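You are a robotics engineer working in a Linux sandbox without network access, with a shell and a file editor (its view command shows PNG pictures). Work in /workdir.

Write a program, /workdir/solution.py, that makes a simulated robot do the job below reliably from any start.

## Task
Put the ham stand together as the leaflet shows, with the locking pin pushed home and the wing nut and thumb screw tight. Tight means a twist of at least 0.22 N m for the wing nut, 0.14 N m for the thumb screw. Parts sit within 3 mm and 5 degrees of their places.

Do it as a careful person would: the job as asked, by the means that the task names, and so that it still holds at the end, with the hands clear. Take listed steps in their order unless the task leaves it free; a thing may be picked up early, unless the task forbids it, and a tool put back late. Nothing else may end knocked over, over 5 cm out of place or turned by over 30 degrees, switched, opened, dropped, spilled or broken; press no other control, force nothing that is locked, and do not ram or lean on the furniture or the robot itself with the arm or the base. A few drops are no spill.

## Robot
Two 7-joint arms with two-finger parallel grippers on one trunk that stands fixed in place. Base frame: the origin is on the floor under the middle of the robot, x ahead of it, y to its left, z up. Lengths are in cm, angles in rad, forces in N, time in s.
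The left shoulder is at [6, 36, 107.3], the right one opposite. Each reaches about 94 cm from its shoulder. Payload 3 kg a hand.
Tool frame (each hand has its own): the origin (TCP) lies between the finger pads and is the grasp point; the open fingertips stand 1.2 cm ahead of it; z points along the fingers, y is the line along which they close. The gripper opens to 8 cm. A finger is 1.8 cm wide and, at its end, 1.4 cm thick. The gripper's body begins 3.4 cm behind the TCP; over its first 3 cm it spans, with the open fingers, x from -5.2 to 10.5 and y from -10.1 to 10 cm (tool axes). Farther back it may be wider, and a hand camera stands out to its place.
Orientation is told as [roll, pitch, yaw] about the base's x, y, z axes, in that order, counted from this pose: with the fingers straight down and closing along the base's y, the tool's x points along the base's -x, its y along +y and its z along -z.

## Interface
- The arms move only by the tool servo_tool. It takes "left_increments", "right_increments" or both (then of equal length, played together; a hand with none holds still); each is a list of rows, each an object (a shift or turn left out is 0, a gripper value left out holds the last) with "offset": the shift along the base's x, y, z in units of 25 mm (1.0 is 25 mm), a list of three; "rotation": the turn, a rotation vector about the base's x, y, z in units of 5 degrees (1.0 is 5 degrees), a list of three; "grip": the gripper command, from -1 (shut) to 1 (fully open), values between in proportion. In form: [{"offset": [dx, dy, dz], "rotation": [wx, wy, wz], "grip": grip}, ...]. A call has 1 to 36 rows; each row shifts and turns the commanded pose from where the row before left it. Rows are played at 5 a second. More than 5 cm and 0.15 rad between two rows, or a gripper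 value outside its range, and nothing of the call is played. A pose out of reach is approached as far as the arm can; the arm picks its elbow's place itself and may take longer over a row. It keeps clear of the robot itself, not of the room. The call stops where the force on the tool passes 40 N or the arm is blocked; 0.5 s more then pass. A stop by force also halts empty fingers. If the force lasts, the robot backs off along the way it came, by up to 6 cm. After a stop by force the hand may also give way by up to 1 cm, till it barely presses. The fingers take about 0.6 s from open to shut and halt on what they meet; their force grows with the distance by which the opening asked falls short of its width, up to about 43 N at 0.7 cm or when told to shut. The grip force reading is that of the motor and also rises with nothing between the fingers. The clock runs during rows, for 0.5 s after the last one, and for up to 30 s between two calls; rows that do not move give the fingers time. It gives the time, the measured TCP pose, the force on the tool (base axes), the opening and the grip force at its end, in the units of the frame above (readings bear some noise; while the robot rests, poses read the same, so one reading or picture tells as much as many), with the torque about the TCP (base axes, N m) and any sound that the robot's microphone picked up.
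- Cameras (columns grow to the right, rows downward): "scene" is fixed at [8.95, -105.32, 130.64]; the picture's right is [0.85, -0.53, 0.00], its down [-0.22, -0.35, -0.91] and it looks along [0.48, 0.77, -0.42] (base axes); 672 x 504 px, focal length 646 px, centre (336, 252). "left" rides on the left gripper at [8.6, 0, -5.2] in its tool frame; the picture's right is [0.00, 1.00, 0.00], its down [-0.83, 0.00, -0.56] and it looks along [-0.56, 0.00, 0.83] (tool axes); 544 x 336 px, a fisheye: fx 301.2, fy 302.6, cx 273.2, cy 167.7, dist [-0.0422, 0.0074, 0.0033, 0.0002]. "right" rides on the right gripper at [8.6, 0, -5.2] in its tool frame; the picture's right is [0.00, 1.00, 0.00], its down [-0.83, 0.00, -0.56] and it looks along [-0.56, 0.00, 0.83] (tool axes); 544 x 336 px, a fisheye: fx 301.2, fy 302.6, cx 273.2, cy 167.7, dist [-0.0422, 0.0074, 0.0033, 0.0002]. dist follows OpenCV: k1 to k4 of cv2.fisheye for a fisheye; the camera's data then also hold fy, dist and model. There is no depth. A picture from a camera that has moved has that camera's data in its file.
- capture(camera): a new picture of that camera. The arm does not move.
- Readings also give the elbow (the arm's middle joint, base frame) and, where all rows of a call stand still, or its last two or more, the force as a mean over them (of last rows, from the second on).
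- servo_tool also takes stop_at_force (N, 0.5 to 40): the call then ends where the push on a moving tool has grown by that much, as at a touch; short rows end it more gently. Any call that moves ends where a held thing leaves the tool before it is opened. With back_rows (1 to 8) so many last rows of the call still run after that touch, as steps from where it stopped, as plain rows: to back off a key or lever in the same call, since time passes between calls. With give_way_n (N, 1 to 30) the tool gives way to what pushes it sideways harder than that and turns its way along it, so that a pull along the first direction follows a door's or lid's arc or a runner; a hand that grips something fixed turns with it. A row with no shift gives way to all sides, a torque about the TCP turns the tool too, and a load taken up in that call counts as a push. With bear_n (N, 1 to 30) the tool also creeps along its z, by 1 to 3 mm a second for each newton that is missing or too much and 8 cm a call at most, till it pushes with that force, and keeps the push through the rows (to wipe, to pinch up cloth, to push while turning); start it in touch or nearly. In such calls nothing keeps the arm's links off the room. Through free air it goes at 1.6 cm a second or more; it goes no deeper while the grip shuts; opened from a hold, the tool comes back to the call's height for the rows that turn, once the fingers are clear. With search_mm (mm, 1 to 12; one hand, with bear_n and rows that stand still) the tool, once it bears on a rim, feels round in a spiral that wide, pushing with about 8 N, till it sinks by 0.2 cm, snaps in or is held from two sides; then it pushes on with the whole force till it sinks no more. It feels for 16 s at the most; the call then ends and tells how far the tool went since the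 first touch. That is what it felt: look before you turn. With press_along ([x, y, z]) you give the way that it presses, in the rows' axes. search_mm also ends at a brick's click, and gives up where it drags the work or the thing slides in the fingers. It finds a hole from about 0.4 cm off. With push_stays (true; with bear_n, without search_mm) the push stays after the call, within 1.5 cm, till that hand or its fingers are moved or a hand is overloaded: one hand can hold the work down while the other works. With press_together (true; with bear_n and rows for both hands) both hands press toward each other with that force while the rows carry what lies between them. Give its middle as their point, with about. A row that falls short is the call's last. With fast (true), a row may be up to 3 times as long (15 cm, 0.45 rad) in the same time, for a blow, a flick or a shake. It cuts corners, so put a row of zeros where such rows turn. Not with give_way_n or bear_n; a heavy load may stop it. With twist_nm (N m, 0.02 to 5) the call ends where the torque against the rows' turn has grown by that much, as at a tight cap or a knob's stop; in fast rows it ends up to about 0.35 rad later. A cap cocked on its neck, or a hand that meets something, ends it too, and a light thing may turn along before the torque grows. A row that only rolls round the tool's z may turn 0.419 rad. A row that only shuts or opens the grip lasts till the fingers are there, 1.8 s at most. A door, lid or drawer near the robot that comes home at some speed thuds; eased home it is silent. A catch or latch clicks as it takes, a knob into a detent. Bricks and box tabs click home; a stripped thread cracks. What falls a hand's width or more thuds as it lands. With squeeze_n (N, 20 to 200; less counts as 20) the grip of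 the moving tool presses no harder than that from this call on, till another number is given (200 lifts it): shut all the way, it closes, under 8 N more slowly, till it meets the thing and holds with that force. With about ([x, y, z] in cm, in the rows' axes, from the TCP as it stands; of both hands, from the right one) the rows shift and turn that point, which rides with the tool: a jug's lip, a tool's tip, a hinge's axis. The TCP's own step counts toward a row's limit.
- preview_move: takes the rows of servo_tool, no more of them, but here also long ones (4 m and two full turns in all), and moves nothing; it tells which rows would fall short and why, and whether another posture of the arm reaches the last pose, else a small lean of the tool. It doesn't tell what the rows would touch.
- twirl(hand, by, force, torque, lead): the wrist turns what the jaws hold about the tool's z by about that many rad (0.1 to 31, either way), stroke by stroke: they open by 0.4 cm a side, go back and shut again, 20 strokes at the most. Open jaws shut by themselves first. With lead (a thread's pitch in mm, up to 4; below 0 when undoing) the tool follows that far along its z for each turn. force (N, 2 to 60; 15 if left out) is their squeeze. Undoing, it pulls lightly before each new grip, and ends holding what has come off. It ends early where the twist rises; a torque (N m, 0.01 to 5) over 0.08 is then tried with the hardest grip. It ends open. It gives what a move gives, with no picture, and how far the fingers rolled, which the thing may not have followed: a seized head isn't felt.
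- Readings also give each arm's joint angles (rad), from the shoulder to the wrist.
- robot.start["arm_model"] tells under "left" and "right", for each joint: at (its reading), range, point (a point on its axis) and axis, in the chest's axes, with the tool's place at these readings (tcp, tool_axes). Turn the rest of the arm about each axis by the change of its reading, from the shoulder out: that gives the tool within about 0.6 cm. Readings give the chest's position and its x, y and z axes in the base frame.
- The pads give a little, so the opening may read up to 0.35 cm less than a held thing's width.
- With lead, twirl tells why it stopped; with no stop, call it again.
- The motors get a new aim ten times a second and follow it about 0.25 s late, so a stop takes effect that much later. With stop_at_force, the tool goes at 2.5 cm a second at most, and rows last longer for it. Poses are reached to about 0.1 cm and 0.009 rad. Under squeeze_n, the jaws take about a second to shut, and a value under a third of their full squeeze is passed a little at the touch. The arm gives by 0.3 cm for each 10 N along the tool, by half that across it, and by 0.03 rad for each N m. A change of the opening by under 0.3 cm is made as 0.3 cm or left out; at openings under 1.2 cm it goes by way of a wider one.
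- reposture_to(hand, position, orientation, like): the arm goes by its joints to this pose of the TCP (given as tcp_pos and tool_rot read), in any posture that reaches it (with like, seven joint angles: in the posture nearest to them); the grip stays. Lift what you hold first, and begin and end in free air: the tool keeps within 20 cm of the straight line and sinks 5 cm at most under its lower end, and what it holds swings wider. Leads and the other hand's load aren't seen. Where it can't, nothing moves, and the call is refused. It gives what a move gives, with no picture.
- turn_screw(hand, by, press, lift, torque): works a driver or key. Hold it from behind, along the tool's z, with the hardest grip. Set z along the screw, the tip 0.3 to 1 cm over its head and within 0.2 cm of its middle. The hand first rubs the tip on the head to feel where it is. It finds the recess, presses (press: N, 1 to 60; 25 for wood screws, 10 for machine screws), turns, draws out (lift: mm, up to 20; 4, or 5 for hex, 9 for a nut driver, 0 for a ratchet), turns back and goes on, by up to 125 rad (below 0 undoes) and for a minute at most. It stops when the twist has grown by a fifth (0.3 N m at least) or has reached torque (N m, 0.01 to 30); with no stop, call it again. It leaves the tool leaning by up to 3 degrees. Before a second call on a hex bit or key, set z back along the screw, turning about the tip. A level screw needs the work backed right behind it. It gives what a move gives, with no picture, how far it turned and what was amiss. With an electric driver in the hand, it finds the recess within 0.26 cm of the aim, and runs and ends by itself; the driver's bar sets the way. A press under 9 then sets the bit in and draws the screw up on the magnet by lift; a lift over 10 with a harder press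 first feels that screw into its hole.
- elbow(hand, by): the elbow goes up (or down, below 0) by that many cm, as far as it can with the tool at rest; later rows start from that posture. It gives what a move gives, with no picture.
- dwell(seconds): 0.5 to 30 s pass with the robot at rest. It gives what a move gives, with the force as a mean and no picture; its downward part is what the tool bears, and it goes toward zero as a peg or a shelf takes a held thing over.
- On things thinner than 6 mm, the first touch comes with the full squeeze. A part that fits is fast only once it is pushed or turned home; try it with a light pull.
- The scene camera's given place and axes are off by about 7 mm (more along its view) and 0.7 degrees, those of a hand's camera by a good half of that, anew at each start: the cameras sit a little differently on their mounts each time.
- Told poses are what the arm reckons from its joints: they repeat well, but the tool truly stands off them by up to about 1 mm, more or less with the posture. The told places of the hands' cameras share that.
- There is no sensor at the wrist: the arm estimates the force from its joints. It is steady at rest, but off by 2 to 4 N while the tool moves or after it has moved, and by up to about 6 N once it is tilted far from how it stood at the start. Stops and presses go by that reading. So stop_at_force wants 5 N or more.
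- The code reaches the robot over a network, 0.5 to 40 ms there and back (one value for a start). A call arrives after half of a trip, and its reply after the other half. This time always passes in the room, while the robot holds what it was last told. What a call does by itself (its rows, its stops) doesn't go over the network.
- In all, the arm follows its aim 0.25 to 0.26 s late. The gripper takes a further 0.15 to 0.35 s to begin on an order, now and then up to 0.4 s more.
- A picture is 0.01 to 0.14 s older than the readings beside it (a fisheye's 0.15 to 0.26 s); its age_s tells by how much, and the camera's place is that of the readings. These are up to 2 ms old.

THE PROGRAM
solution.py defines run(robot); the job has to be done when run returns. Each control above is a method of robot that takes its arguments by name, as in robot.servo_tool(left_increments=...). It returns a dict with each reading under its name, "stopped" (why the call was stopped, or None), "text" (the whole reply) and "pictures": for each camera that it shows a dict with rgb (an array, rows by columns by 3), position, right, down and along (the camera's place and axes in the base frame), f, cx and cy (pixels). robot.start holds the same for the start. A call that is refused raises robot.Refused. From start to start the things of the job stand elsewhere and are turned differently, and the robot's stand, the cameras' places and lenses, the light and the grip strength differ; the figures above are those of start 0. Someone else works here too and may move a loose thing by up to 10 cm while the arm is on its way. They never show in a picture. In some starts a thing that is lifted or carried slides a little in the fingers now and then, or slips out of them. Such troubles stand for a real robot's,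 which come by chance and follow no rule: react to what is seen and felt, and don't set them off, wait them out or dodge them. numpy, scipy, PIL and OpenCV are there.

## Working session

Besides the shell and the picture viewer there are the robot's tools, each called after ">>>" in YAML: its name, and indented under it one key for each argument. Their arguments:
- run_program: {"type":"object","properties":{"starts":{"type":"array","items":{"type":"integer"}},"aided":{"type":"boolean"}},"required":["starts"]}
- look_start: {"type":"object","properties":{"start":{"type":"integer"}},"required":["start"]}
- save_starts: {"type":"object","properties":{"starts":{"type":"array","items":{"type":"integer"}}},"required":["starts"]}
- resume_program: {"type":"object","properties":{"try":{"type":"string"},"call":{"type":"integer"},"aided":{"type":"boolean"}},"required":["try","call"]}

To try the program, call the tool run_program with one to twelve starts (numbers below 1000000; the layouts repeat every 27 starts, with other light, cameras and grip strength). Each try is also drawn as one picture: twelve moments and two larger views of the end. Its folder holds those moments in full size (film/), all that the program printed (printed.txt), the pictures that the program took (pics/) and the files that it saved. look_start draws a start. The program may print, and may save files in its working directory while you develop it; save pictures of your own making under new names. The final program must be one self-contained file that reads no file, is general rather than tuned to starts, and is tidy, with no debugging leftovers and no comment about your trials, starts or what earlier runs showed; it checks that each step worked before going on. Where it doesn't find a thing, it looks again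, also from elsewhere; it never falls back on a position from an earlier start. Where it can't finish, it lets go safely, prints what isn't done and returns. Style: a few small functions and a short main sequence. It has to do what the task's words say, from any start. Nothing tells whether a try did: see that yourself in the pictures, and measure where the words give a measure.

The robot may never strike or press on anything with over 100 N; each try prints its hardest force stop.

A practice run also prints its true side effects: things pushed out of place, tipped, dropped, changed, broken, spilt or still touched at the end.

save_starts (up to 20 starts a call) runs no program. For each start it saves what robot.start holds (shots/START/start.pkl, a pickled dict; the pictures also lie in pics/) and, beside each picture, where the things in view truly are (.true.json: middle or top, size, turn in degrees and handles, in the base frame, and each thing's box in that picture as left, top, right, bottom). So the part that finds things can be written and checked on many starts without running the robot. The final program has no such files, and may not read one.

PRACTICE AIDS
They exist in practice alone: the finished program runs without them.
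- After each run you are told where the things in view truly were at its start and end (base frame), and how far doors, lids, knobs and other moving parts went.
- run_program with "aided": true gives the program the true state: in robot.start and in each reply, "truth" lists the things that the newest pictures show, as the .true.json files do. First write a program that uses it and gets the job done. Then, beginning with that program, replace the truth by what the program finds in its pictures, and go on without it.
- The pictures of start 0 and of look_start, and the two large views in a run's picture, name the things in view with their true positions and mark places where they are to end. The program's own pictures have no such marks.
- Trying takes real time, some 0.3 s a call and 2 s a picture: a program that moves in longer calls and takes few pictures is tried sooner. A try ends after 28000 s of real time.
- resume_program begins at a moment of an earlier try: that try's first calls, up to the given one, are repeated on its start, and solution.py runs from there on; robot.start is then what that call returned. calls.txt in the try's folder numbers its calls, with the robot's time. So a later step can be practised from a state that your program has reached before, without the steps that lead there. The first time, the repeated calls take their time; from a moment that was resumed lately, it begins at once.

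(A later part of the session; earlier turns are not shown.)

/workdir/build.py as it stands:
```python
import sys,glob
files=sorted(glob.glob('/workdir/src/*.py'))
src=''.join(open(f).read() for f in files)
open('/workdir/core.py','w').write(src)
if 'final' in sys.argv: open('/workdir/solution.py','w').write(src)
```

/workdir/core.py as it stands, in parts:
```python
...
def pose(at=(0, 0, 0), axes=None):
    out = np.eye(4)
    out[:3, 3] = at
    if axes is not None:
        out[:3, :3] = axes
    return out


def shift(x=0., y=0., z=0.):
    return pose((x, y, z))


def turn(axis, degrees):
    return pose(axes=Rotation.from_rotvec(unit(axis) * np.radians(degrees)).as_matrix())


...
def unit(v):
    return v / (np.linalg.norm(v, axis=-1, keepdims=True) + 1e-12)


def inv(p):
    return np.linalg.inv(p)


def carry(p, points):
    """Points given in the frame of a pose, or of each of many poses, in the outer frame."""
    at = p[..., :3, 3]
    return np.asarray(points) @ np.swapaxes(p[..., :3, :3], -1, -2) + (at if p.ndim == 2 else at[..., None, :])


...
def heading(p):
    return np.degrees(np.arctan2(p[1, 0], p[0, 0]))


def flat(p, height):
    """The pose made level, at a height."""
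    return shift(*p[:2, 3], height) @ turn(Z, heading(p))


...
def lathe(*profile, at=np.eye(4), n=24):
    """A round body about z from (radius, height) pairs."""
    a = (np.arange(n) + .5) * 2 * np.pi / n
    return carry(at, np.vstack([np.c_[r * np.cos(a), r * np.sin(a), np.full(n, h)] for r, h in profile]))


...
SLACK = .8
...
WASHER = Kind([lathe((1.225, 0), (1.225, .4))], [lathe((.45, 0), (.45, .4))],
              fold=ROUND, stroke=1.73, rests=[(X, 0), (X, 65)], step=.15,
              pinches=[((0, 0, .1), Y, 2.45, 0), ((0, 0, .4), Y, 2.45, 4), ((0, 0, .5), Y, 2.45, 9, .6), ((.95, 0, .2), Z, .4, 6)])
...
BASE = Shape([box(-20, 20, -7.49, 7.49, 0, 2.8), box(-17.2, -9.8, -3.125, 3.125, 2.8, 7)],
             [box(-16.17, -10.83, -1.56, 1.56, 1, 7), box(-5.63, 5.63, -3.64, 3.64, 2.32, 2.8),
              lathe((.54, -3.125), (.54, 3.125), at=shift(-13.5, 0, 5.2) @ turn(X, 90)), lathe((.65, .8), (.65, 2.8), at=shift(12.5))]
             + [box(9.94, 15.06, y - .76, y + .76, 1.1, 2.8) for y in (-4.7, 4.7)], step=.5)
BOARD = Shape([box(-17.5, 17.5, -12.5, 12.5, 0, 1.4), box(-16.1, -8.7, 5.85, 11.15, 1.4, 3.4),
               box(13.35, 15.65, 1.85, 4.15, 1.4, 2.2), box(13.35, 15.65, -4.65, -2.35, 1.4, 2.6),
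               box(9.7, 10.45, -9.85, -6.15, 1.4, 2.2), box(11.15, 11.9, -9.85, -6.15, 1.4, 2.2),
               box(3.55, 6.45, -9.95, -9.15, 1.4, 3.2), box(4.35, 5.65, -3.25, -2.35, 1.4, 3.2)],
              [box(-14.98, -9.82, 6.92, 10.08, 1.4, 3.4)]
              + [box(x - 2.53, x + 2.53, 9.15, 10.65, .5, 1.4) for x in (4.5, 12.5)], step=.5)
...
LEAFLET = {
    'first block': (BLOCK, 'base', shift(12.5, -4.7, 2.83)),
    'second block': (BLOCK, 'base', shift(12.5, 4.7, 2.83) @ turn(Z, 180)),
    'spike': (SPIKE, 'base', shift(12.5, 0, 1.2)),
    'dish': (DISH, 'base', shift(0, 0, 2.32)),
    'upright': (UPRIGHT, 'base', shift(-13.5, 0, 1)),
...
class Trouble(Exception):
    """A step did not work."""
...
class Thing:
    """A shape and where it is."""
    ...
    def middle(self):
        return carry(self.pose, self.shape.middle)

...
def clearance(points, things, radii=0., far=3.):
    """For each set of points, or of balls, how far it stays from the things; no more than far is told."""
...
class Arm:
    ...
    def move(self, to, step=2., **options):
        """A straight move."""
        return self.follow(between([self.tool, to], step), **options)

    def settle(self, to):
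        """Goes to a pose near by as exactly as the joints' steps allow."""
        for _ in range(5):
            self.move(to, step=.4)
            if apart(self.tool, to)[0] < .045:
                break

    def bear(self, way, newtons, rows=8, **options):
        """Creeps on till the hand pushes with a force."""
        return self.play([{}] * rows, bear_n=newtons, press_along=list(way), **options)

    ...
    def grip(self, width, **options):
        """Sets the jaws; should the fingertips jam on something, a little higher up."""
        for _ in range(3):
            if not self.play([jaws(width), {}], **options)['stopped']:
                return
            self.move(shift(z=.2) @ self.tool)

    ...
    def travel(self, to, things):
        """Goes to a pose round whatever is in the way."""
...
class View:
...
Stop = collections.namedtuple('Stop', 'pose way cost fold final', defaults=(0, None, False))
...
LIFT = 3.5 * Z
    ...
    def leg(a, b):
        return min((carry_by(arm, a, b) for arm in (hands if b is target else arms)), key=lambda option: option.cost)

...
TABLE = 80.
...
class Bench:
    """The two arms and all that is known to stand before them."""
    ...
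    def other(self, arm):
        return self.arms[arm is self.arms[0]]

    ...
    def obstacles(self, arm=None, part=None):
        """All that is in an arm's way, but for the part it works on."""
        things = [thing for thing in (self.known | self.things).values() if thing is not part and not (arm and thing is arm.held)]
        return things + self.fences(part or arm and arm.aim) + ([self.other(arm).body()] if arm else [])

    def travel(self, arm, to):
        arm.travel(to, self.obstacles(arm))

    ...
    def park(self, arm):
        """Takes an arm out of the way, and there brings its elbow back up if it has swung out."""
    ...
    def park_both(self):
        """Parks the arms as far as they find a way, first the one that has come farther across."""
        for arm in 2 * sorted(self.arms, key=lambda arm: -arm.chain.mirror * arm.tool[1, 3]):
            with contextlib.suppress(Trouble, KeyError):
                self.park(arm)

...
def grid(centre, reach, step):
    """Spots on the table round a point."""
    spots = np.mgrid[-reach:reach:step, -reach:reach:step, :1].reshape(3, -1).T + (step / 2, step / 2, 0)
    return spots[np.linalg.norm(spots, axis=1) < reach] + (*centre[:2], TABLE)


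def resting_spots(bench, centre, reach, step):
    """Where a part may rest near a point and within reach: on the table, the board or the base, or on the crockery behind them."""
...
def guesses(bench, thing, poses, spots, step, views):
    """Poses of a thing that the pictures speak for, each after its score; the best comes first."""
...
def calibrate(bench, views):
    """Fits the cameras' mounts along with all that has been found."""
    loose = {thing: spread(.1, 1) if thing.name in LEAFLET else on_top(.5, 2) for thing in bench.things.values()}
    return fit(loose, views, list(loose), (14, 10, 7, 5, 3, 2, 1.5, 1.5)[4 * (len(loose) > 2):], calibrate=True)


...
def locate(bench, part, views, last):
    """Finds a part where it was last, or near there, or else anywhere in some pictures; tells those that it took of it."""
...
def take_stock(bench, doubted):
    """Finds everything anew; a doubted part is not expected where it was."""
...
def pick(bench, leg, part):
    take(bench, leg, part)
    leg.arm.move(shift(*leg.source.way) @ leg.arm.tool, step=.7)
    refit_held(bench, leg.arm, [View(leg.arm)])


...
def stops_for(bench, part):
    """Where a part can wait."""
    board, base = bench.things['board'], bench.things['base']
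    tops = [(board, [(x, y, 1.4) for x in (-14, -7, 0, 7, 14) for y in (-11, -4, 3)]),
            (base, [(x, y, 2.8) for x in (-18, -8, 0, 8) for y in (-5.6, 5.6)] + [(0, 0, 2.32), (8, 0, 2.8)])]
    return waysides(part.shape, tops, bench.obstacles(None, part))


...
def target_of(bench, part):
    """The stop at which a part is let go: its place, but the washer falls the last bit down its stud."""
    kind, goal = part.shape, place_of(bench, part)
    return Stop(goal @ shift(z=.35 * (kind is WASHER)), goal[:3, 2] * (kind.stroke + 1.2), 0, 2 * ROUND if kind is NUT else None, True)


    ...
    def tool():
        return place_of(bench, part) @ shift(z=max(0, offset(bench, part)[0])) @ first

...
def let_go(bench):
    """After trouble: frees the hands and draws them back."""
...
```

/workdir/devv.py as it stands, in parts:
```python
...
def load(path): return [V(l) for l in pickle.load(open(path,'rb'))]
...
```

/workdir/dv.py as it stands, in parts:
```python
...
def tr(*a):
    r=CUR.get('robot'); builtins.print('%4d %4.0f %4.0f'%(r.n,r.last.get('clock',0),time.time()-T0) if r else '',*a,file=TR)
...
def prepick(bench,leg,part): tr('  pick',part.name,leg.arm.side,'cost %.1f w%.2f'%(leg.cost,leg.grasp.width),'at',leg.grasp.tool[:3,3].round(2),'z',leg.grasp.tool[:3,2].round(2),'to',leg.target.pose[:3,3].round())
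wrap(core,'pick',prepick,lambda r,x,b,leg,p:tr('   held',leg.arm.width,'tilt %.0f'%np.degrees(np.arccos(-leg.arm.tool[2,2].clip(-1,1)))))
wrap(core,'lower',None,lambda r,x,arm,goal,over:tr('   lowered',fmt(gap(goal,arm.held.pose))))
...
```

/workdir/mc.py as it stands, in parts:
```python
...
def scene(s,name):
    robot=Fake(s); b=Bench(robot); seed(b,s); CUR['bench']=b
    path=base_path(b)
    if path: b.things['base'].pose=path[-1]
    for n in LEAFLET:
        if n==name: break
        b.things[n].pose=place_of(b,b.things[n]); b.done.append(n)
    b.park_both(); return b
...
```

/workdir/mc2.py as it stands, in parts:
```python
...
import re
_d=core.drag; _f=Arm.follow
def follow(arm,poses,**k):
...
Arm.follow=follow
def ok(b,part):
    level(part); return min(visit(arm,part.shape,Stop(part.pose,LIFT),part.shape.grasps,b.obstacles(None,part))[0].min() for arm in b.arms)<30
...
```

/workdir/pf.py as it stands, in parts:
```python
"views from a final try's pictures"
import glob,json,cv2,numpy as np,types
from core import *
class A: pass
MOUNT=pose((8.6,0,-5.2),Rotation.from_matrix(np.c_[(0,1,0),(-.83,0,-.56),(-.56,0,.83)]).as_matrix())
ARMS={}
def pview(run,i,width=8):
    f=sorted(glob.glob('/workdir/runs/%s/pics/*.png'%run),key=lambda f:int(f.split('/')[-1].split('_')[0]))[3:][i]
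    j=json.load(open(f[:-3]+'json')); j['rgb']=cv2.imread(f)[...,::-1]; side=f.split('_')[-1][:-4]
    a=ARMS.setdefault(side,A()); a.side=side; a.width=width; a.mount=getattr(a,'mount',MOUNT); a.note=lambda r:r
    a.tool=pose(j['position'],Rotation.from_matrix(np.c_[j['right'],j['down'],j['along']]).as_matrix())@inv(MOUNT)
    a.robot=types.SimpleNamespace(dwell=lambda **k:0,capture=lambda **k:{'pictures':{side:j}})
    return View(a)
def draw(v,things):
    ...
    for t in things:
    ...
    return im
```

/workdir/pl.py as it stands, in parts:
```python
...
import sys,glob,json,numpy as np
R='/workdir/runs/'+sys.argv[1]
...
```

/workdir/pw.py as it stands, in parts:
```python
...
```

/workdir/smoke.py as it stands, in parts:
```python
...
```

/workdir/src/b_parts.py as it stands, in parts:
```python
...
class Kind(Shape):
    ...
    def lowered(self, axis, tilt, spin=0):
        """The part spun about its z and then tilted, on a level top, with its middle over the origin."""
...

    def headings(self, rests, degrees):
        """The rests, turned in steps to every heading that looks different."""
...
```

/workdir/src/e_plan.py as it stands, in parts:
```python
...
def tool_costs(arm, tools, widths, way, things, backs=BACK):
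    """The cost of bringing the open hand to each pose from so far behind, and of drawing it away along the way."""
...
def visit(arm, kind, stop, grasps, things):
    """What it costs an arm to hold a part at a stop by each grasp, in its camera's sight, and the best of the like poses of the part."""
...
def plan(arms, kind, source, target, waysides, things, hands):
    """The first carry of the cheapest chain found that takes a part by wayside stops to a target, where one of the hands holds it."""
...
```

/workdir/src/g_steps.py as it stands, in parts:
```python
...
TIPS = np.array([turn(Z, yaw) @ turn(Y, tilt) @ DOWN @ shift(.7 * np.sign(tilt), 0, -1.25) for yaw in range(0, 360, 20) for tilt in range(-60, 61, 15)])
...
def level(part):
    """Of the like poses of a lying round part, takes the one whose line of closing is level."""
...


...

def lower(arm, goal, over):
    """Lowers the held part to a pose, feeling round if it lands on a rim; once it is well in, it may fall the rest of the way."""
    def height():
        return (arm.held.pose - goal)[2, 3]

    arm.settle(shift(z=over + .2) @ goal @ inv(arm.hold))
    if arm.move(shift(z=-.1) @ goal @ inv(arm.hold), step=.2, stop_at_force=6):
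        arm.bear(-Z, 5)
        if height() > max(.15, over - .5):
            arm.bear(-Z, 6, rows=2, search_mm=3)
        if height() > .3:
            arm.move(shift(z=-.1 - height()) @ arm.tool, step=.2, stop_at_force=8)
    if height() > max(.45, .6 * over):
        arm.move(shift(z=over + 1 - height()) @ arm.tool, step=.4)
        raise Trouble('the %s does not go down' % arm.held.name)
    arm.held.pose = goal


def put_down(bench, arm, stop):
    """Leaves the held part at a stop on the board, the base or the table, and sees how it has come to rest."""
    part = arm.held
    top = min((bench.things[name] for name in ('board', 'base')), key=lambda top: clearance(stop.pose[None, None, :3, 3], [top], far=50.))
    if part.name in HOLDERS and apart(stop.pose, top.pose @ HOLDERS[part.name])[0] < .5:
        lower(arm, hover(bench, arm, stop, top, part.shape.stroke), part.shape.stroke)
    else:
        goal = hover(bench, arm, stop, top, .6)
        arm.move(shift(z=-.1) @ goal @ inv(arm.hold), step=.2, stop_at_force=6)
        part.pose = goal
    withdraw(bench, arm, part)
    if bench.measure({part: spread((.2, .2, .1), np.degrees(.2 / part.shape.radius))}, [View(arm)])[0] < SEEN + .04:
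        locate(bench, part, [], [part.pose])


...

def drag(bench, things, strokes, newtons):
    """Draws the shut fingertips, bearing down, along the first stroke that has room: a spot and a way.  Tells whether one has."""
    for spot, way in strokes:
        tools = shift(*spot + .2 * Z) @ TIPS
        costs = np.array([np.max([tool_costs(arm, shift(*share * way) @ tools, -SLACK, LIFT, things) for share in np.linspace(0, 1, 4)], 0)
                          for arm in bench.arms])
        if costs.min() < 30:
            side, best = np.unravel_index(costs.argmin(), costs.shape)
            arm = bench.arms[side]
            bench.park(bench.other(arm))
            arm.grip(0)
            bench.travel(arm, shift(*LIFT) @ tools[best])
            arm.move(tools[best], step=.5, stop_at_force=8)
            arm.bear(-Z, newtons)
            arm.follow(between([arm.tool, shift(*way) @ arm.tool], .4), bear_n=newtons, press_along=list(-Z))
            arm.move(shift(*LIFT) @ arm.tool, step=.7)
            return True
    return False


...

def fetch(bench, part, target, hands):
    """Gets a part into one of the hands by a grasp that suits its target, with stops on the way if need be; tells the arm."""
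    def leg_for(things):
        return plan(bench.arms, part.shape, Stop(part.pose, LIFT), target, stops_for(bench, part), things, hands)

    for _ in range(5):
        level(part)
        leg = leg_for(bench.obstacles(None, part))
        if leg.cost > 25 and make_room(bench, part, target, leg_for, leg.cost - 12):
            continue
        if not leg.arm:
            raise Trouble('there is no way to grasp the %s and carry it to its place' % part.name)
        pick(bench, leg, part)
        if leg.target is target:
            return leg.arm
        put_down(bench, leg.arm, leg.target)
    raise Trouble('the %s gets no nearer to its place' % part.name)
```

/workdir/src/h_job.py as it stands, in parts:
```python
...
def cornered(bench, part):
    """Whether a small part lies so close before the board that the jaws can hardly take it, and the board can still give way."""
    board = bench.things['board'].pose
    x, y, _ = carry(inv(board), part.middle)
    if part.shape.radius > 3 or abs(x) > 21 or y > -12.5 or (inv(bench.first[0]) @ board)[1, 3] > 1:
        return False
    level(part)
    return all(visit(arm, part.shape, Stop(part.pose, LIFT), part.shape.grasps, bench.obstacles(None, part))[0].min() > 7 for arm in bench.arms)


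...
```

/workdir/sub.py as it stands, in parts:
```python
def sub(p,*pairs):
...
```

```bash
cd /workdir && cat > p.py <<'EOF'
from sub import sub
s=open('src/g_steps.py').read()
a,b=s.index('def drag(bench'),s.index('def fetch(bench')
new='''def grasp_cost(bench, part):
    """What it costs at least to take a part where it lies."""
    level(part)
    return min(visit(arm, part.shape, Stop(part.pose, LIFT), part.shape.grasps, bench.obstacles(None, part))[0].min() for arm in bench.arms)


def ways_out(bench, part):
    """The free shifts of a part that keep it from the table's edge; first come those that end with room round it, and not over a step."""
    def cost(way):
        crowd = np.mean(clearance((room + foot + way)[:, None], things) < 0)
        return 60 * crowd + 3 * (clearance((foot + way - .4 * Z)[None], things)[0] > 0) + np.linalg.norm(way) / 4 + 2 * dice.random()

    things, dice = bench.obstacles(None, part), np.random.default_rng(next(bench.rounds))
    points, reach = carry(part.pose, part.shape.skin), part.shape.radius + 2.5
    foot = np.r_[part.middle[:2], points[:, 2].min()][None]
    room = np.vstack([lathe(ring, n=16) for ring in ((reach / 2, .5), (reach, .5), (reach, 2), (4, 6), (7, 10), (7, 20))])
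    least, forward = min(0, clearance(points[None] + .3 * Z, things)[0]) - .1, max(.3, carry(inv(bench.first[0]), part.middle)[1] + 12)
    ways = [length * turn(Z, yaw)[:3, 0] for yaw in range(0, 360, 15) for length in (3, 5, 8, 11)]
    return sorted((way for way in ways if -way @ bench.first[0][:3, 1] < forward
                   and clearance(points + .3 * Z + np.linspace(0, way, 20)[:, None], things).min() > least), key=cost)


def dislodge(bench, part):
    """Drags a part out of a crowded spot with the shut fingertips on its top, and finds it again; tells whether there was room for that."""
    points, things = carry(part.pose, part.shape.skin), bench.obstacles(None, part)
    tools = shift(*points[points[:, 2] > points[:, 2].max() - .15].mean(0) + .2 * Z) @ TIPS
    for way, arm in itertools.product(ways_out(bench, part)[:30], bench.arms):
        costs = np.max([tool_costs(arm, shift(*share * way) @ tools, -SLACK, LIFT, things) for share in np.linspace(0, 1, 4)], 0)
        if costs.min() < 20:
            bench.park(bench.other(arm))
            arm.grip(0)
            bench.travel(arm, shift(*LIFT) @ tools[costs.argmin()])
            arm.move(tools[costs.argmin()], step=.5, stop_at_force=8)
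            arm.bear(-Z, 6)
            arm.move(shift(*way) @ arm.tool, step=.4, bear_n=6, press_along=list(-Z))
            arm.move(shift(*LIFT) @ arm.tool, step=.7)
            locate(bench, part, [], [shift(*way) @ part.pose])
            return True
    return False


'''
open('src/g_steps.py','w').write(s[:a]+new+s[b:])
sub('g_steps.py',
("""        if not leg.arm:
            raise Trouble('there is no way to grasp the %s and""","""        if not leg.arm:
            if grasp_cost(bench, part) > 7 and dislodge(bench, part):
                continue
            raise Trouble('there is no way to grasp the %s and"""),
('''    """Lowers the held part to a pose, feeling round if it lands on a rim; once it is well in, it may fall the rest of the way."""
    def height():
        return (arm.held.pose - goal)[2, 3]

    arm.settle(shift(z=over + .2) @ goal @ inv(arm.hold))
    if arm.move(shift(z=-.1) @ goal @ inv(arm.hold), step=.2, stop_at_force=6):
        arm.bear(-Z, 5)
        if height() > max(.15, over - .5):
            arm.bear(-Z, 6, rows=2, search_mm=3)
        if height() > .3:
            arm.move(shift(z=-.1 - height()) @ arm.tool, step=.2, stop_at_force=8)
''','''    """Lowers the held part to a pose; once it is well in, it may fall the rest of the way.

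    If it lands on a rim, it is tried a little nearer to the camera and farther from it, where the eye is least sure, and then felt round.
    """
    def height():
        return (arm.held.pose - goal)[2, 3]

    sight = unit((goal - arm.tool @ arm.mount)[:3, 3] * (1, 1, 0))
    for aside in (0, .16, -.16, .32, -.32, 0):
        arm.settle(shift(*aside * sight + (over + .2) * Z) @ goal @ inv(arm.hold))
        if arm.move(shift(*aside * sight - .1 * Z) @ goal @ inv(arm.hold), step=.2, stop_at_force=6):
            arm.bear(-Z, 5)
        if height() < max(.15, over - .5):
            break
        arm.move(shift(z=.3) @ arm.tool)
    else:
        arm.bear(-Z, 5)
        arm.bear(-Z, 6, rows=2, search_mm=3)
    if height() > .3:
        arm.move(shift(z=-.1 - height()) @ arm.tool, step=.2, stop_at_force=8)
'''))
sub('h_job.py',
("""    if part.shape.radius > 3 or abs(x) > 21 or y > -12.5 or (inv(bench.first[0]) @ board)[1, 3] > 1:
        return False
    level(part)
    return all(visit(arm, part.shape, Stop(part.pose, LIFT), part.shape.grasps, bench.obstacles(None, part))[0].min() > 7 for arm in bench.arms)
""","""    return part.shape.radius < 3 and abs(x) < 21 and y < -12.5 and (inv(bench.first[0]) @ board)[1, 3] < 1 and grasp_cost(bench, part) > 7
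"""))
EOF
python p.py && python build.py && sed -i 's/_d=core.drag; //' mc2.py && sed -i 's/^def ok(b,part):/core.locate=lambda*a:0\ndef ok(b,part):/' mc2.py && (OMP_NUM_THREADS=1 timeout 550 python mc2.py was 0 1 2 4 5 | cut -c1-1200 & OMP_NUM_THREADS=1 timeout 550 python mc2.py win,thu 0 1 4 | cut -c1-900; wait); grep -n "search_mm\|bear right 6\|bear left 6" runs/039_*/trace.txt | grep -E "bear (left|right) 6 3" | cut -c1-170 | head -40
```

```text
wing nut 34s 5 of 7 0/7 h1[17 -1] >[-11   3] t15 ok | 0/11 h3[21  2] >[-3  2] t30v >[5 1] t30 NONE | 1/7 h1[-12   5] >[-4 -4] t0 ok | 4/2 h1[12 -6] >[-5 10] t15 ok | 4/5 h3[29 -11] >[7 4] t0 ok | 4/7 h3[49 -5] >[-4  4] t45 >[-3 -1] t30 >[3 0] t30 | 4/10 h3[24 -8] >[-5 -1] t15 ok
thumb screw 35s 12 of 13 0/0 h3[21 -4] >[-8  0] t60 ok | 0/2 h3[30  3] >[3 1] t60 >[3 -1] t45 >[3 1] t60 ok | 0/6 h3[33  0] >[1 3] t45 ok | 0/8 h0[23  6] >[1 3] t45 >[3 0] t45 >[5 0] t45 | 1/0 h0[37 -5] >[0 -5] t30 ok | 1/3 h3[31 -2] >[5 -1] t30 ok | 1/7 h3[33  2] >[5 0] t45 ok | 1/9 h3[32  0] >[1 -3] t45 ok | 1/12 h0[19 -4] >[4 -7] t0 ok | 1/13 h0[18 -6] >[6 -6] t0 ok | 4/1 h3[46 -5] >[-1  3] t45 ok | 4/10 h3[22 -5] >[-2 -2] t0 ok | 4/12 h3[23 -5] >[-3  1] t0 ok
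washer 121s 12 of 17 0/1 h0[20 -9] NONE | 0/2 h0[19 -5] >[0 -5] t15 ok | 0/4 h3[24 -8] >[-2 -3] t60 ok | 0/5 h3[33 -2] NONE | 0/6 h3[26  2] >[2 2] t60 ok | 0/7 h3[22 -3] >[-1  5] t60 ok | 0/12 h3[22 -5] >[0 -5] t60 ok | 1/1 h1[16  1] >[-8  0] t15 ok | 1/3 h0[19 -1] NONE | 2/4 h2[35 -9] >[3 1] t0 ok | 2/8 h3[45 -6] NONE | 2/9 h2[41 -7] >[-3 -1] t15 ok | 4/0 h3[28 -7] >[2 -2] t15 ok | 4/9 h3[28 -10] >[3 1] t15 ok | 5/5 h3[30 -9] NONE | 5/9 h3[25  1] >[-1  3] t60 ok | 5/11 h1[11 -5] >[-1  3] t30 ok
runs/039_start217/trace.txt:382: 727 1509 2357    bear right 6 3 [ 0.18  0.14 -1.64] [0.3 0.3 0. ] [[2.7, -1.8, 1.0]] [0.67 0.11 0.35]
runs/039_start221/trace.txt:67: 154  348  850    bear right 6 3 [ 0.15  0.01 -1.4 ] [0.2 1.3 0.5] [[-0.9, 0.6, 3.0]] [0.03 0.08 1.23]
runs/039_start221/trace.txt:113: 220  441  961    bear right 6 3 [ 0.05  0.12 -0.38] [-2.1  2.3  0.7] [[0.0, -0.9, 1.7]] [-0.02  0.03  2.41]
runs/039_start225/trace.txt:140: 435 1026 1692    bear right 6 3 [-0.17  0.06 -1.58] [ 0.1  1.3 -0.2] [[0.0, 1.2, 2.4]] [0.   0.16 1.42]
runs/039_start225/trace.txt:201: 562 1273 1979    bear right 6 3 [ 0.12 -0.02 -1.43] [-0.3 -0.6 -0.9] [[-2.5, -7.2, 6.4]] [-0.01  0.12  0.99]
runs/039_start225/trace.txt:247: 627 1379 2113    bear right 6 3 [-0.11 -0.1   0.02] [-0.1  0.7  0. ] [[-11.7, -0.9, 3.6]] [0.23 0.23 0.51]
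runs/039_start225/trace.txt:600:1215 2342 3504    bear right 6 3 [-0.01  0.12 -1.61] [ 0.   0.3 -0. ] [[0.4, 0.8, 1.4]] [0.68 0.1  0.31]
runs/039_start226/trace.txt:72: 166  386  914    bear right 6 3 [ 0.23 -0.05 -1.54] [-1.2 -1.5 -0.3] [[-0.6, -0.4, 0.9]] [0.03 0.11 1.75]
runs/039_start227/trace.txt:69: 159  355  851    bear right 6 3 [-0.05 -0.05 -1.38] [-0.3 -0.9  0.1] [[-0.5, 2.3, -0.9]] [0.03 0.05 1.04]
runs/039_start227/trace.txt:115: 225  448  965    bear right 6 3 [-0.08  0.02 -0.44] [ 2.3 -0.4 -0.5] [[0.6, 0.6, -0.5]] [0.14 0.13 2.24]
runs/039_start229/trace.txt:72: 167  396  931    bear right 6 3 [-0.15 -0.06 -1.32] [ 0.4 -1.9  0.4] [[-0.3, -1.6, 0.9]] [0.11 0.12 1.84]
runs/039_start229/trace.txt:138: 315  706 1311    bear left 6 3 [-0.82  0.25 -0.03] [-0.   0.1  0.4] [[4.6, 1.4, 2.8]] [0.41 0.83 0.57]
runs/039_start229/trace.txt:281: 573 1154 1861    bear left 6 3 [-0.08  0.16 -0.01] [-0.1 -0.1 -0.8] [[-1.9, -0.3, 7.4]] [2.19 0.21 0.02]
runs/039_start231/trace.txt:110: 207  416  909    bear right 6 3 [-0.14  0.12 -0.45] [-1.6 -1.4 -1.2] [[-0.6, -1.2, 1.3]] [-0.12  0.13  2.19]
runs/039_start232/trace.txt:740:1225 2072 3215    bear right 6 3 [ 0.1   0.1  -1.63] [0.2 0.2 0.4] [[2.2, 0.7, 2.2]] [0.64 0.14 0.51]
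runs/039_start236/trace.txt:115: 254  545 1100    bear right 6 3 [-0.21 -0.12 -0.11] [-1.9  0.1  0.7] [[-0.2, -0.2, 4.6]] [-0.    0.29  1.89]
runs/039_start242/trace.txt:330: 597 1123 1939    bear right 6 3 [-0.15 -0.24 -1.52] [ 0.1 -0.2 -0.7] [[-0.6, -1.4, 8.9]] [0.67 0.26 0.52]
```

```bash
cd /workdir && for s in 217 242 232; do echo == $s; awk '/INSTALL thumb/{f=1} f' runs/039_start$s/trace.txt | grep -v "twist\|wr[iu]ng\|shut" | head -24 | cut -c14-150; done
```

```text
== 217
6 INSTALL thumb screw
7   pick thumb screw right cost 0.6 w2.90 at [0.   0.   3.95] z [ 0.  0. -1.] to [ 70. -26. 107.]
4     fit@check v125 thumb screw 0.41 d[-0.11  0.   -0.05] [0.1 0.  0. ] e[-0.1  0.  -0.1]
5     fit@refit_held v126 thumb screw 0.47 d[-0.05 -0.    0.04] [ 0.8 -0.3 -0. ] e[-0.1 -0.1 -0.1]
5     fit@refit_held v126 thumb screw 0.47 d[0. 0. 0.] [0. 0. 0.] e[-0.1 -0.1 -0.1]
5     fit@refit_held v126 thumb screw 0.47 d[0. 0. 0.] [0. 0. 0.] e[-0.1 -0.1 -0.1]
5    held 2.86 tilt 1
6     fit@refit_held v127 thumb screw 0.51 d[-0.01  0.01  0.  ] [-0.3  0.5  0. ] e[-0.   0.2 -0.1]
6     fit@refit_held v127 thumb screw 0.52 d[0. 0. 0.] [0. 0. 0.] e[-0.   0.2 -0.1]
6     fit@refit_held v127 thumb screw 0.53 d[0. 0. 0.] [0. 0. 0.] e[-0.   0.2 -0.1]
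6     fit@align v127 collar 0.56 d[-0.07  0.   -0.  ] [ 0.2 -0.  -0.9] e[-0.1 -0.   0.1]
9     fit@refit_held v128 thumb screw 0.51 d[ 0.   -0.02  0.01] [-0.3  0.1  0. ] e[-0.1  0.1 -0.1]
9     fit@refit_held v128 thumb screw 0.56 d[0. 0. 0.] [0. 0. 0.] e[-0.1  0.1 -0.1]
9     fit@refit_held v128 thumb screw 0.53 d[0. 0. 0.] [0. 0. 0.] e[-0.1  0.1 -0.1]
9     fit@align v128 collar 0.61 d[ 0.02  0.03 -0.01] [ 0.   0.  -0.5] e[-0.  0.  0.]
5    [725 servo_tool] stopped in row 5 (right hand): force; 
9    bear right 5  [-0.08 -0.03 -0.01] [-0.  -0.1 -0. ] [[1.9, -2.4, 4.0]] [2.3  0.14 0.11]
7    [727 servo_tool] the right tool went since the first touch: [0.14, 0.13, -1.63] | stopped in row 2 (right hand): it sank and bears a
7    bear right 6 3 [ 0.18  0.14 -1.64] [0.3 0.3 0. ] [[2.7, -1.8, 1.0]] [0.67 0.11 0.35]
7    lowered [0. 0. 0.] [0. 0. 0.]
1    bear right 5  [ 0.01 -0.03  0.  ] [ 0.1 -0.  -0. ] [[2.4, -2.1, 5.3]] [0.67 0.12 0.42]
6     fit@inspect v129 thumb screw 0.44 d[-0.04 -0.08  0.08] [0.2 2.  0. ] e[-0.  -0.  -0.1]
6     fit@inspect v129 collar 0.60 d[ 0.11 -0.01 -0.01] [-0.  -0.1  0.5] e[ 0.1 -0.   0. ]
6    inspected [0.76 0.14 2.44]
== 242
7 INSTALL thumb screw
8   pick thumb screw right cost 5.1 w2.90 at [-0.61  0.    3.9 ] z [ 0.87  0.   -0.5 ] to [ 73. -26. 107.]
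5     fit@check v88 thumb screw 0.43 d[ 0.   -0.03 -0.01] [-0.  -0.  -0.3] e[ 0.1 -0.1  0. ]
6     fit@refit_held v89 thumb screw 0.44 d[-0.03 -0.03 -0.03] [-0.1  1.5 -0.7] e[ 0.  -0.1  0. ]
6     fit@refit_held v89 thumb screw 0.45 d[0. 0. 0.] [0. 0. 0.] e[ 0.  -0.1  0. ]
6     fit@refit_held v89 thumb screw 0.47 d[0. 0. 0.] [0. 0. 0.] e[ 0.  -0.1  0. ]
6    held 2.84 tilt 40
3     fit@refit_held v90 thumb screw 0.40 d[ 0.02  0.01 -0.04] [ 2.7 -0.2 -0. ] e[-0.  -0.  -0.1]
3     fit@refit_held v90 thumb screw 0.43 d[0. 0. 0.] [0. 0. 0.] e[-0.  -0.  -0.1]
4     fit@refit_held v90 thumb screw 0.43 d[0. 0. 0.] [0. 0. 0.] e[-0.  -0.  -0.1]
4     fit@align v90 collar 0.33 d[0.01 0.   0.  ] [-0. -0.  0.] e[0.1 0.  0.1]
8     fit@refit_held v91 thumb screw 0.35 d[ 0.   -0.   -0.02] [ 1.3  0.5 -0. ] e[ 0.  -0.1 -0. ]
8     fit@refit_held v91 thumb screw 0.35 d[0. 0. 0.] [0. 0. 0.] e[ 0.  -0.1 -0. ]
8     fit@refit_held v91 thumb screw 0.37 d[0. 0. 0.] [0. 0. 0.] e[ 0.  -0.1 -0. ]
9     fit@align v91 collar 0.35 d[ 0.02  0.   -0.  ] [0. 0. 0.] e[0.1 0.  0.1]
6    [595 servo_tool] stopped in row 5 (right hand): force; 
1    bear right 5  [ 0.01  0.08 -0.12] [ 0.3 -0.4  0.5] [[-1.6, -1.0, 2.6]] [2.19 0.01 0.33]
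9    [597 servo_tool] the right tool went since the first touch: [-0.17, -0.13, -0.02]
9    bear right 6 3 [-0.15 -0.24 -1.52] [ 0.1 -0.2 -0.7] [[-0.6, -1.4, 8.9]] [0.67 0.26 0.52]
9    lowered [0. 0. 0.] [0. 0. 0.]
5    bear right 5  [-0.04 -0.02  0.  ] [-0.2 -0.1  0.4] [[0.2, -1.7, 3.6]] [0.67 0.31 0.57]
0     fit@inspect v92 thumb screw 0.38 d[0.3  0.33 0.09] [ 1.3  0.5 -0. ] e[-0.   0.1 -0. ]
0     fit@inspect v92 collar 0.40 d[ 0.1 -0.   0. ] [-0.1 -0.   0.5] e[ 0.1 -0.1  0.1]
0    inspected [0.76 0.11 1.42]
== 232
2 INSTALL thumb screw
3   pick thumb screw right cost 0.6 w2.90 at [0.   0.   3.95] z [ 0.  0. -1.] to [ 73. -13. 107.]
6     fit@check v158 thumb screw 0.24 d[0. 0. 0.] [0. 0. 0.] e[-0.  -0.  -0.1]
8     fit@refit_held v159 thumb screw 0.32 d[ 0.13 -0.05  0.09] [0.9 0.  0. ] e[ 0.1 -0.1 -0.1]
8     fit@refit_held v159 thumb screw 0.37 d[0. 0. 0.] [0. 0. 0.] e[ 0.1 -0.1 -0.1]
8     fit@refit_held v159 thumb screw 0.35 d[0. 0. 0.] [0. 0. 0.] e[ 0.1 -0.1 -0.1]
8    held 2.85 tilt 2
5     fit@refit_held v160 thumb screw 0.47 d[ 0.01  0.02 -0.  ] [ 0.7 -0.1  0. ] e[ 0.1  0.1 -0.1]
5     fit@refit_held v160 thumb screw 0.47 d[0. 0. 0.] [0. 0. 0.] e[ 0.1  0.1 -0.1]
5     fit@refit_held v160 thumb screw 0.48 d[0. 0. 0.] [0. 0. 0.] e[ 0.1  0.1 -0.1]
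5     fit@align v160 collar 0.54 d[-0.01 -0.   -0.02] [-0.4 -0.  -0.6] e[-0.  -0.1  0.1]
9     fit@refit_held v161 thumb screw 0.45 d[ 0.    0.02 -0.01] [ 0.5  1.  -0. ] e[ 0.   0.1 -0.2]
9     fit@refit_held v161 thumb screw 0.51 d[0. 0. 0.] [0. 0. 0.] e[ 0.   0.1 -0.2]
0     fit@refit_held v161 thumb screw 0.46 d[0. 0. 0.] [0. 0. 0.] e[ 0.   0.1 -0.2]
0     fit@align v161 collar 0.56 d[-0.03  0.02  0.  ] [-0.1  0.1 -0.1] e[-0.1 -0.   0.1]
0    [1223 servo_tool] stopped in row 5 (right hand): force; 
5    bear right 5  [ 0.   -0.01 -0.01] [ 0.  -0.1 -0. ] [[0.8, 0.4, 4.7]] [2.27 0.   0.27]
5    [1225 servo_tool] the right tool went since the first touch: [0.09, 0.11, -1.62] | stopped in row 2 (right hand): it sank and bears 
5    bear right 6 3 [ 0.1   0.1  -1.63] [0.2 0.2 0.4] [[2.2, 0.7, 2.2]] [0.64 0.14 0.51]
5    lowered [0. 0. 0.] [0. 0. 0.]
1    bear right 5  [ 0.02 -0.02  0.  ] [ 0.1 -0.  -0. ] [[2.2, 0.4, 5.5]] [0.64 0.14 0.55]
8     fit@inspect v162 thumb screw 0.41 d[-0.02 -0.09  0.01] [-1.  -0.1  0. ] e[ 0.   0.  -0.1]
8     fit@inspect v162 collar 0.54 d[ 0.02 -0.03  0.01] [ 0.  -0.   0.4] e[-0.1  0.   0.1]
8    inspected [0.64 0.05 0.45]
```

```bash
cd /workdir && cat > p.py <<'EOF'
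old=open('keep/src_v3/g_steps.py').read(); s=open('src/g_steps.py').read()
f=lambda t:t[t.index('def lower('):t.index('def put_down(')]
open('src/g_steps.py','w').write(s.replace(f(s),f(old)))
EOF
python p.py; python build.py; python pl.py 045_start316; python pl.py 045_start316 100 124; python pw.py 045_start316 "[117,118,119]" 530 122 60 422 260; sed -n '/^def seed/,/^def [a-z]*(/p' fake.py harness.py | head -30
```

```text
0(c4) 24(c94) 42(c180) 104(c545) 131(c635) 156(c719) 183(c808) 198(c859) 213(c909) 228(c960)
100 c512 l[ 68.1 -10.  110.4] t15 | 101 c523 l[ 67.1 -10.1 111.4] t15 | 102 c529 r[68.5 11.2 87.1] t1
 103 c537 r[68.5 11.2 87.2] t1 | 104 c545 l[ 43.9  23.2 119.9] t0 | 105 c547 r[ 43.9 -24.8 120. ] t0
 106 c551 l[ 71.9  21.8 100.2] t0 | 107 c554 l[ 76.4  21.8 100.7] t15 | 108 c557 l[ 81.   20.4 100.2] t0
 109 c561 l[ 75.8  17.3 100.1] t0 | 110 c565 r[ 65.6 -21.1 101.7] t0 | 111 c568 r[ 73.1 -21.3 101.8] t0
 112 c572 r[ 70.5 -22.9 101.7] t30 | 113 c575 r[ 57.3 -13.4 103.8] t15 | 114 c578 r[ 69.1  -3.3 111.6] t0
 115 c581 r[ 65.7  -0.8 111. ] t15 | 116 c584 r[ 66.   -3.9 111.6] t0 | 117 c588 l[67.7  6.2 87.3] t15
 118 c591 l[65.   4.2 88.1] t15 | 119 c594 l[66.   5.8 87.8] t30 | 120 c598 r[ 76.  -16.   89.7] t30
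 121 c601 r[ 75.9 -16.1  89.7] t30 | 122 c604 r[ 76.  -16.1  89.8] t31 | 123 c608 l[64.7 20.8 86.6] t15

def seed(bench,s):
    bench.things=layout(s%27); bench.first=[bench.things[k].pose for k in('board','base')]
    for t in bench.things.values():
        if getattr(t.shape,'fold',1)==ROUND and abs(t.pose[2,2])<.95:
            z=t.pose[:3,2]; y=unit(np.cross(Z,z)); t.pose[:3,:3]=np.c_[np.cross(y,z),y,z]
def whichstart(): return int(os.getcwd().split('start')[-1].split('_')[0])
```

View /tmp/a.png

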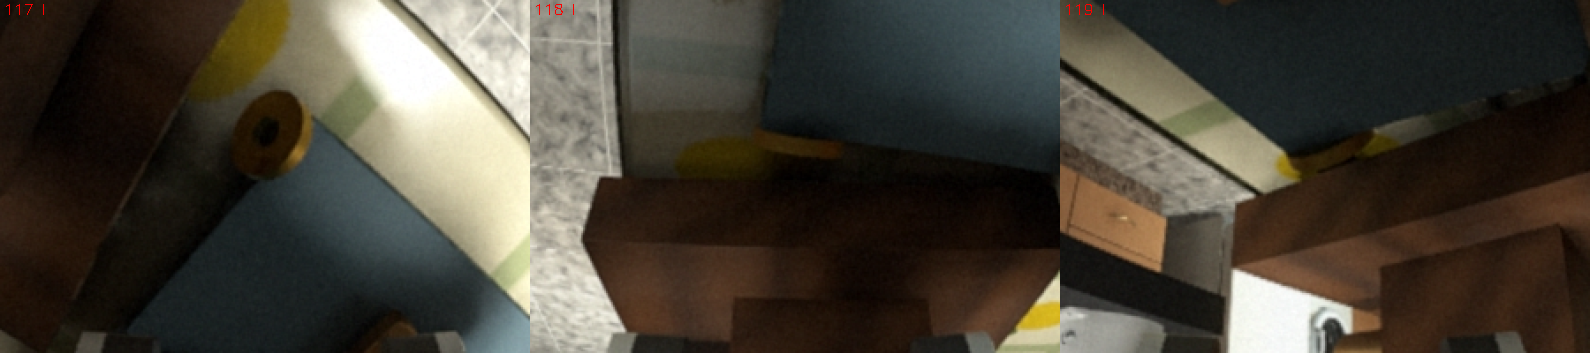

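```bash
cd /workdir && cat > x26.py <<'EOF'
from mc import *
from pf import pview,draw
import pickle
b=scene(19,'washer'); R='045_start316'; W=b.things['washer']
import importlib,core
if not os.path.exists('/tmp/s316.pkl'):
    import core as c0
    src=open('core.py').read(); C={}; exec(src,C)
    V=[pview(R,i) for i in range(104,117)]
    B,S=b.things['board'],b.things['base']
    for t in (B,S):
        g=C['guesses'](types.SimpleNamespace(things={},measure=lambda l,v,least:[C['rough_fit'](x,l[x],v,[]) for x in l] and C['fit'](l,v,[])),t,[turn(Z,heading(t.pose)+d) for d in range(-9,10,3)],grid(t.pose[:3,3],9,1.2),1.2,V[:2]) if 0 else None
    print(B.pose[:3,3],S.pose[:3,3],heading(B.pose),heading(S.pose))
EOF
grep -n "rough_fit\|core.fit\|core.View\|^class\|^def " fake.py | head -20; OMP_NUM_THREADS=1 python x26.py
```

```text
4:class Fake(Robot):
26:core.fit=lambda loose,*a,**k:np.ones(len(loose))*.5
27:def fromsnap(run,n):
33:def _rep(s,hand,position,orientation,like):
  File "/workdir/x26.py", line 9, in <module>
    V=[pview(R,i) for i in range(104,117)]
       ~~~~~^^^^^
  File "/workdir/pf.py", line 13, in pview
    return View(a)
  File "/workdir/harness.py", line 32, in init
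    LOG.append(dict(n=arm.robot.n,side=arm.side,lens=s.lens,tool=s.tool,width=arm.width,mount=arm.mount,held=arm.held and arm.held.name,tag=CUR.get('tag'),things={k:t.pose for k,t in b.things.items()} if b else {},truth=list(arm.robot.truth.values())))
                      ^^^^^^^^^^^
AttributeError: 'types.SimpleNamespace' object has no attribute 'n'
```

```bash
cd /workdir && cat > x26.py <<'EOF'
from pf import *
import pickle,time
R='045_start316'; V=[pview(R,i) for i in range(104,117)]
b=Bench.__new__(Bench); b.things={}; b.done=[]; b.arms=[]
for name,shape,yaws in (('board',BOARD,range(-135,-44,3)),('base',BASE,range(0,360,3))):
    t=Thing(name,shape,None); g=guesses(b,t,[turn(Z,y) for y in yaws],grid((70,0),42,1.2),1.2,V[:2]); t.pose=flat(g[0][1],TABLE); b.things[name]=t
print(calibrate(b,V[:10]),[(t.pose[:3,3].round(1),heading(t.pose).round()) for t in b.things.values()])
b.first=[t.pose for t in b.things.values()]
for n in list(LEAFLET)[:7]:
    k,r,p=LEAFLET[n]; b.things[n]=Thing(n,k,b.things[r].pose@p)
b.arms=[types.SimpleNamespace(held=None,chain=types.SimpleNamespace(points=[np.array([6,36,107])]))]
W=Thing('washer',WASHER,None); step=.8*WASHER.radius/4.5
for ids in ((117,118,119),(104+40,104+41,104+42))[:1]:
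    C=[pview(R,i) for i in ids]; t0=time.time()
    g=guesses(b,W,WASHER.headings(WASHER.leans,min(20,np.degrees(step/WASHER.radius))),resting_spots(b,np.array([65.3,4.3,80]),2.4,step),step,C)
    print([(round(s,2),carry(p,WASHER.middle).round(2),np.degrees(np.arccos(p[2,2])).round()) for s,p in g],time.time()-t0)
W.pose=g[0][1]
pickle.dump({n:t.pose for n,t in b.things.items()}|{'washer':W.pose},open('/tmp/s316.pkl','wb'))
t0=time.time(); step=WASHER.radius/4.5; spots=resting_spots(b,carry(b.things['board'].pose,(10,4,0)),58,step); print(len(spots))
for rest in WASHER.rests:
    g=guesses(b,W,WASHER.headings([rest],np.degrees(step/WASHER.radius)),spots,step,V[:10]); print([(round(s,2),carry(p,WASHER.middle).round(1)) for s,p in g],time.time()-t0)
EOF
cat > x27.py <<'EOF'
from mc import *
import pickle
b=scene(19,'washer'); P=pickle.load(open('/tmp/s316.pkl','rb'))
for n in ('wing nut','thumb screw'): b.things[n].pose=P['board']@inv(b.things['board'].pose)@b.things[n].pose
for n,p in P.items(): b.things[n].pose=p
b.first=[P['board'],P['base']]; W=b.things['washer']; print(carry(inv(P['board']),W.middle).round(1),grasp_cost(b,W))
t0=time.time(); leg=plan(b.arms,WASHER,Stop(W.pose,LIFT),target_of(b,W),stops_for(b,W),b.obstacles(None,W),b.arms); print(leg.cost,leg.grasp and (leg.grasp.width,leg.grasp.cost),time.time()-t0)
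print([(P['board'][:3,:3].T@w).round() for w in ways_out(b,W)[:30]])
core.locate=lambda b,p,v,l:print('to',carry(inv(P['board'])@l[0],WASHER.middle).round(1))
print(dislodge(b,W),[a.tool[:3,2].round(2) for a in b.arms])
EOF
OMP_NUM_THREADS=1 python x26.py | sed 's/np.float64//g; s/array//g'; OMP_NUM_THREADS=1 python x27.py | sed 's/array//g' | cut -c1-700
```

```text
[0.51712273 0.40278419] [(([76.4, 22. , 80. ]), (-90.0)), (([ 69.4, -18. ,  80. ]), (-82.0))]
[((0.52), ([64.97,  4.01, 80.94]), (55.0)), ((0.52), ([64.97,  4.01, 80.94]), (55.0)), ((0.47), ([64.96,  3.99, 80.97]), (53.0)), ((0.25), ([63.45,  4.67, 82.19]), (33.0))] 1.6565501689910889
58206
[((0.59), ([90.3, 57.1, 80. ])), ((0.35), ([85.6, 46.9, 80.1])), ((0.35), ([85.5, -1. , 80. ])), ((0.35), ([62. , 23. , 80.2])), ((0.33), ([85.6, -0.1, 80.2])), ((0.3), ([61.9, 47.8, 79.9]))] 2.375911235809326
[((0.58), ([65. ,  4. , 81.1])), ((0.33), ([84.9, -1.4, 81. ])), ((0.32), ([92.5, 14.9, 81.2])), ((0.31), ([93.9, 15.6, 81.5])), ((0.27), ([78.6, 13. , 82.3])), ((0.26), ([75.2, 50.8, 81.2]))] 15.080754280090332
[ 18.  -11.4   1. ] 16.288419803072273
28.617763107404542 (2.45, 10.805) 25.11095929145813
[([-0., 11., -0.]), ([-0.,  3., -0.]), ([-0.,  8., -0.]), ([ 1.,  3., -0.]), ([-0.,  5., -0.])]
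to [18.  -0.4  0.9]
True [([ 0.04, -0.25, -0.97]), ([ 0., -0., -1.])]
```

```bash
cd /workdir && cat > sol_drag.py <<'EOF'
import sys; sys.path.insert(0,'/workdir')
from dv import *
ALL=core.TIPS; G=WASHER.grasps
def tilts(lo,hi): t=np.degrees(np.arccos(-ALL[:,2,2].clip(-1,1))); core.TIPS=ALL[(t>lo-1)&(t<hi+1)]
def truth(w='washer'): return [(t['centre'],t.get('tilt')) for t in CUR['robot'].truth.values() if w in t['name']]
def tell(k,W): tr('RESULT',k,truth(),'fit',W.middle.round(1),'tilt %.0f'%np.degrees(np.arccos(W.pose[2,2].clip(-1,1))))
def take_to(b,k,poses,keep):
    W=b.things['washer']; level(W); WASHER.grasps=[g for g in G if keep(g)]
    try:
        leg=min((plan(b.arms,WASHER,Stop(W.pose,LIFT),Stop(p,LIFT),[],b.obstacles(None,W),b.arms) for p in poses),key=lambda l:l.cost)
        if not leg.arm: return tr('RESULT',k,'no leg')
        pick(b,leg,W); put_down(b,leg.arm,leg.target); tell(k,W)
    except Trouble as e: tr('Trouble',k,e); WASHER.grasps=G; let_go(b); take_stock(b,'washer')
    WASHER.grasps=G
@go
def run(robot):
    b=Bench(robot); core.take_stock(b,None); B=b.things['board']; CUR['tag']='washer'
    spots=[(x,y) for x in (-3,1,9) for y in (-11,-7,-3,1)]
    flats=[B.pose@shift(x,y,1.4) for x,y in spots]
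    corner=lambda lo,hi:lambda g:g.cost>10 and lo<np.degrees(np.arccos(-g.tool[2,2]))<hi
    take_to(b,'plain',flats,lambda g:True)
    take_to(b,'corner45',flats,corner(40,50))
    take_to(b,'corner30',flats,corner(25,35))
    take_to(b,'corner60',flats,corner(55,65))
    take_to(b,'lean',[B.pose@shift(x,-13.1,0)@WASHER.lowered(X,55) for x in (-3,0,9)]+[B.pose@shift(18.1,y,0)@turn(Z,90)@WASHER.lowered(X,55) for y in (-10,-7)],lambda g:True)
    take_to(b,'from lean',flats,lambda g:True)
    take_to(b,'stand',[f@turn(Z,y)@WASHER.lowered(X,90) for f in flats[::2] for y in (0,90,180,270)],lambda g:True)
    take_to(b,'face',[f@turn(Z,y)@WASHER.rests[1] for f in flats[::2] for y in (0,90,180,270)],lambda g:g.width<1)
    for t in (15,30,45,60):
        tilts(t,t); W=b.things['washer']; tell('before',W)
        try: tr('dislodge',t,dislodge(b,W)); tell('drag',W)
        except Trouble as e: tr('Trouble',e); let_go(b)
    b.park_both()
EOF
cp sol_drag.py solution.py; OMP_NUM_THREADS=1 timeout 550 python smoke.py 0 2>&1 | tail -15; grep -E "RESULT|pick|Trouble|dislodge" /tmp/w_start0/trace.txt | cut -c1-150
```

```text
132 clock 0 real 70
  25    0   11 RESULT plain [] fit [63.5 18.  81.6] tilt 0
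  25    0   12 RESULT corner45 no leg
  50    0   14 RESULT corner30 [] fit [59.5 26.  81.6] tilt 0
  50    0   15 RESULT corner60 no leg
  76    0   18 RESULT lean [] fit [53.4 30.  81.1] tilt 55
 100    0   26 RESULT from lean [] fit [63.5 18.  81.6] tilt 0
 100    0   48 RESULT stand no leg
 100    0   56 RESULT face no leg
 100    0   56 RESULT before [] fit [63.5 18.  81.6] tilt 0
 116    0   59 dislodge 15 True
 116    0   59 RESULT drag [] fit [66.4 18.8 81.6] tilt 0
 116    0   59 RESULT before [] fit [66.4 18.8 81.6] tilt 0
 131    0   62 dislodge 30 True
 131    0   62 RESULT drag [] fit [69.3 18.  81.6] tilt 0
 131    0   62 RESULT before [] fit [69.3 18.  81.6] tilt 0
 131    0   69 dislodge 45 False
 131    0   69 RESULT drag [] fit [69.3 18.  81.6] tilt 0
 131    0   69 RESULT before [] fit [69.3 18.  81.6] tilt 0
 131    0   70 dislodge 60 False
 131    0   70 RESULT drag [] fit [69.3 18.  81.6] tilt 0
```

```bash
cd /workdir && python - <<'EOF'
s=open('sol_drag.py').read()
s=s.replace("""    flats=[B.pose@shift(x,y,1.4) for x,y in spots]
""","""    flats=[b.things['base'].pose@shift(*p) for p in ((7.8,0,2.8),(7.8,-4,2.8),(3,-5.6,2.8),(0,0,2.32))]
""").replace("flats[::2]","flats[:1]")
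open('sol_drag.py','w').write(s)
EOF
cp sol_drag.py solution.py; OMP_NUM_THREADS=1 timeout 550 python smoke.py 0 2>&1 | tail -15; grep -E "RESULT|pick|Trouble|dislodge" /tmp/w_start0/trace.txt | cut -c1-150
```

```text
205 clock 0 real 41
  25    0    6 RESULT plain [] fit [ 64.4 -21.4  83. ] tilt 0
  49    0    8 RESULT corner45 [] fit [ 60.5 -21.7  83. ] tilt 0
  73    0   10 RESULT corner30 [] fit [ 64.4 -21.4  83. ] tilt 0
  73    0   10 RESULT corner60 no leg
  97    0   14 RESULT lean [] fit [53.4 30.  81.1] tilt 55
 122    0   20 RESULT from lean [] fit [ 64.4 -21.4  83. ] tilt 0
 122    0   25 RESULT stand no leg
 122    0   27 RESULT face no leg
 122    0   27 RESULT before [] fit [ 64.4 -21.4  83. ] tilt 0
 141    0   30 dislodge 15 True
 141    0   30 RESULT drag [] fit [ 61.8 -22.9  83. ] tilt 0
 141    0   30 RESULT before [] fit [ 61.8 -22.9  83. ] tilt 0
 161    0   33 dislodge 30 True
 161    0   33 RESULT drag [] fit [ 59.7 -20.8  83. ] tilt 0
 161    0   33 RESULT before [] fit [ 59.7 -20.8  83. ] tilt 0
 182    0   37 dislodge 45 True
 182    0   37 RESULT drag [] fit [ 61.2 -23.4  83. ] tilt 0
 182    0   37 RESULT before [] fit [ 61.2 -23.4  83. ] tilt 0
 202    0   40 dislodge 60 True
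 202    0   40 RESULT drag [] fit [ 62.  -20.5  83. ] tilt 0
```

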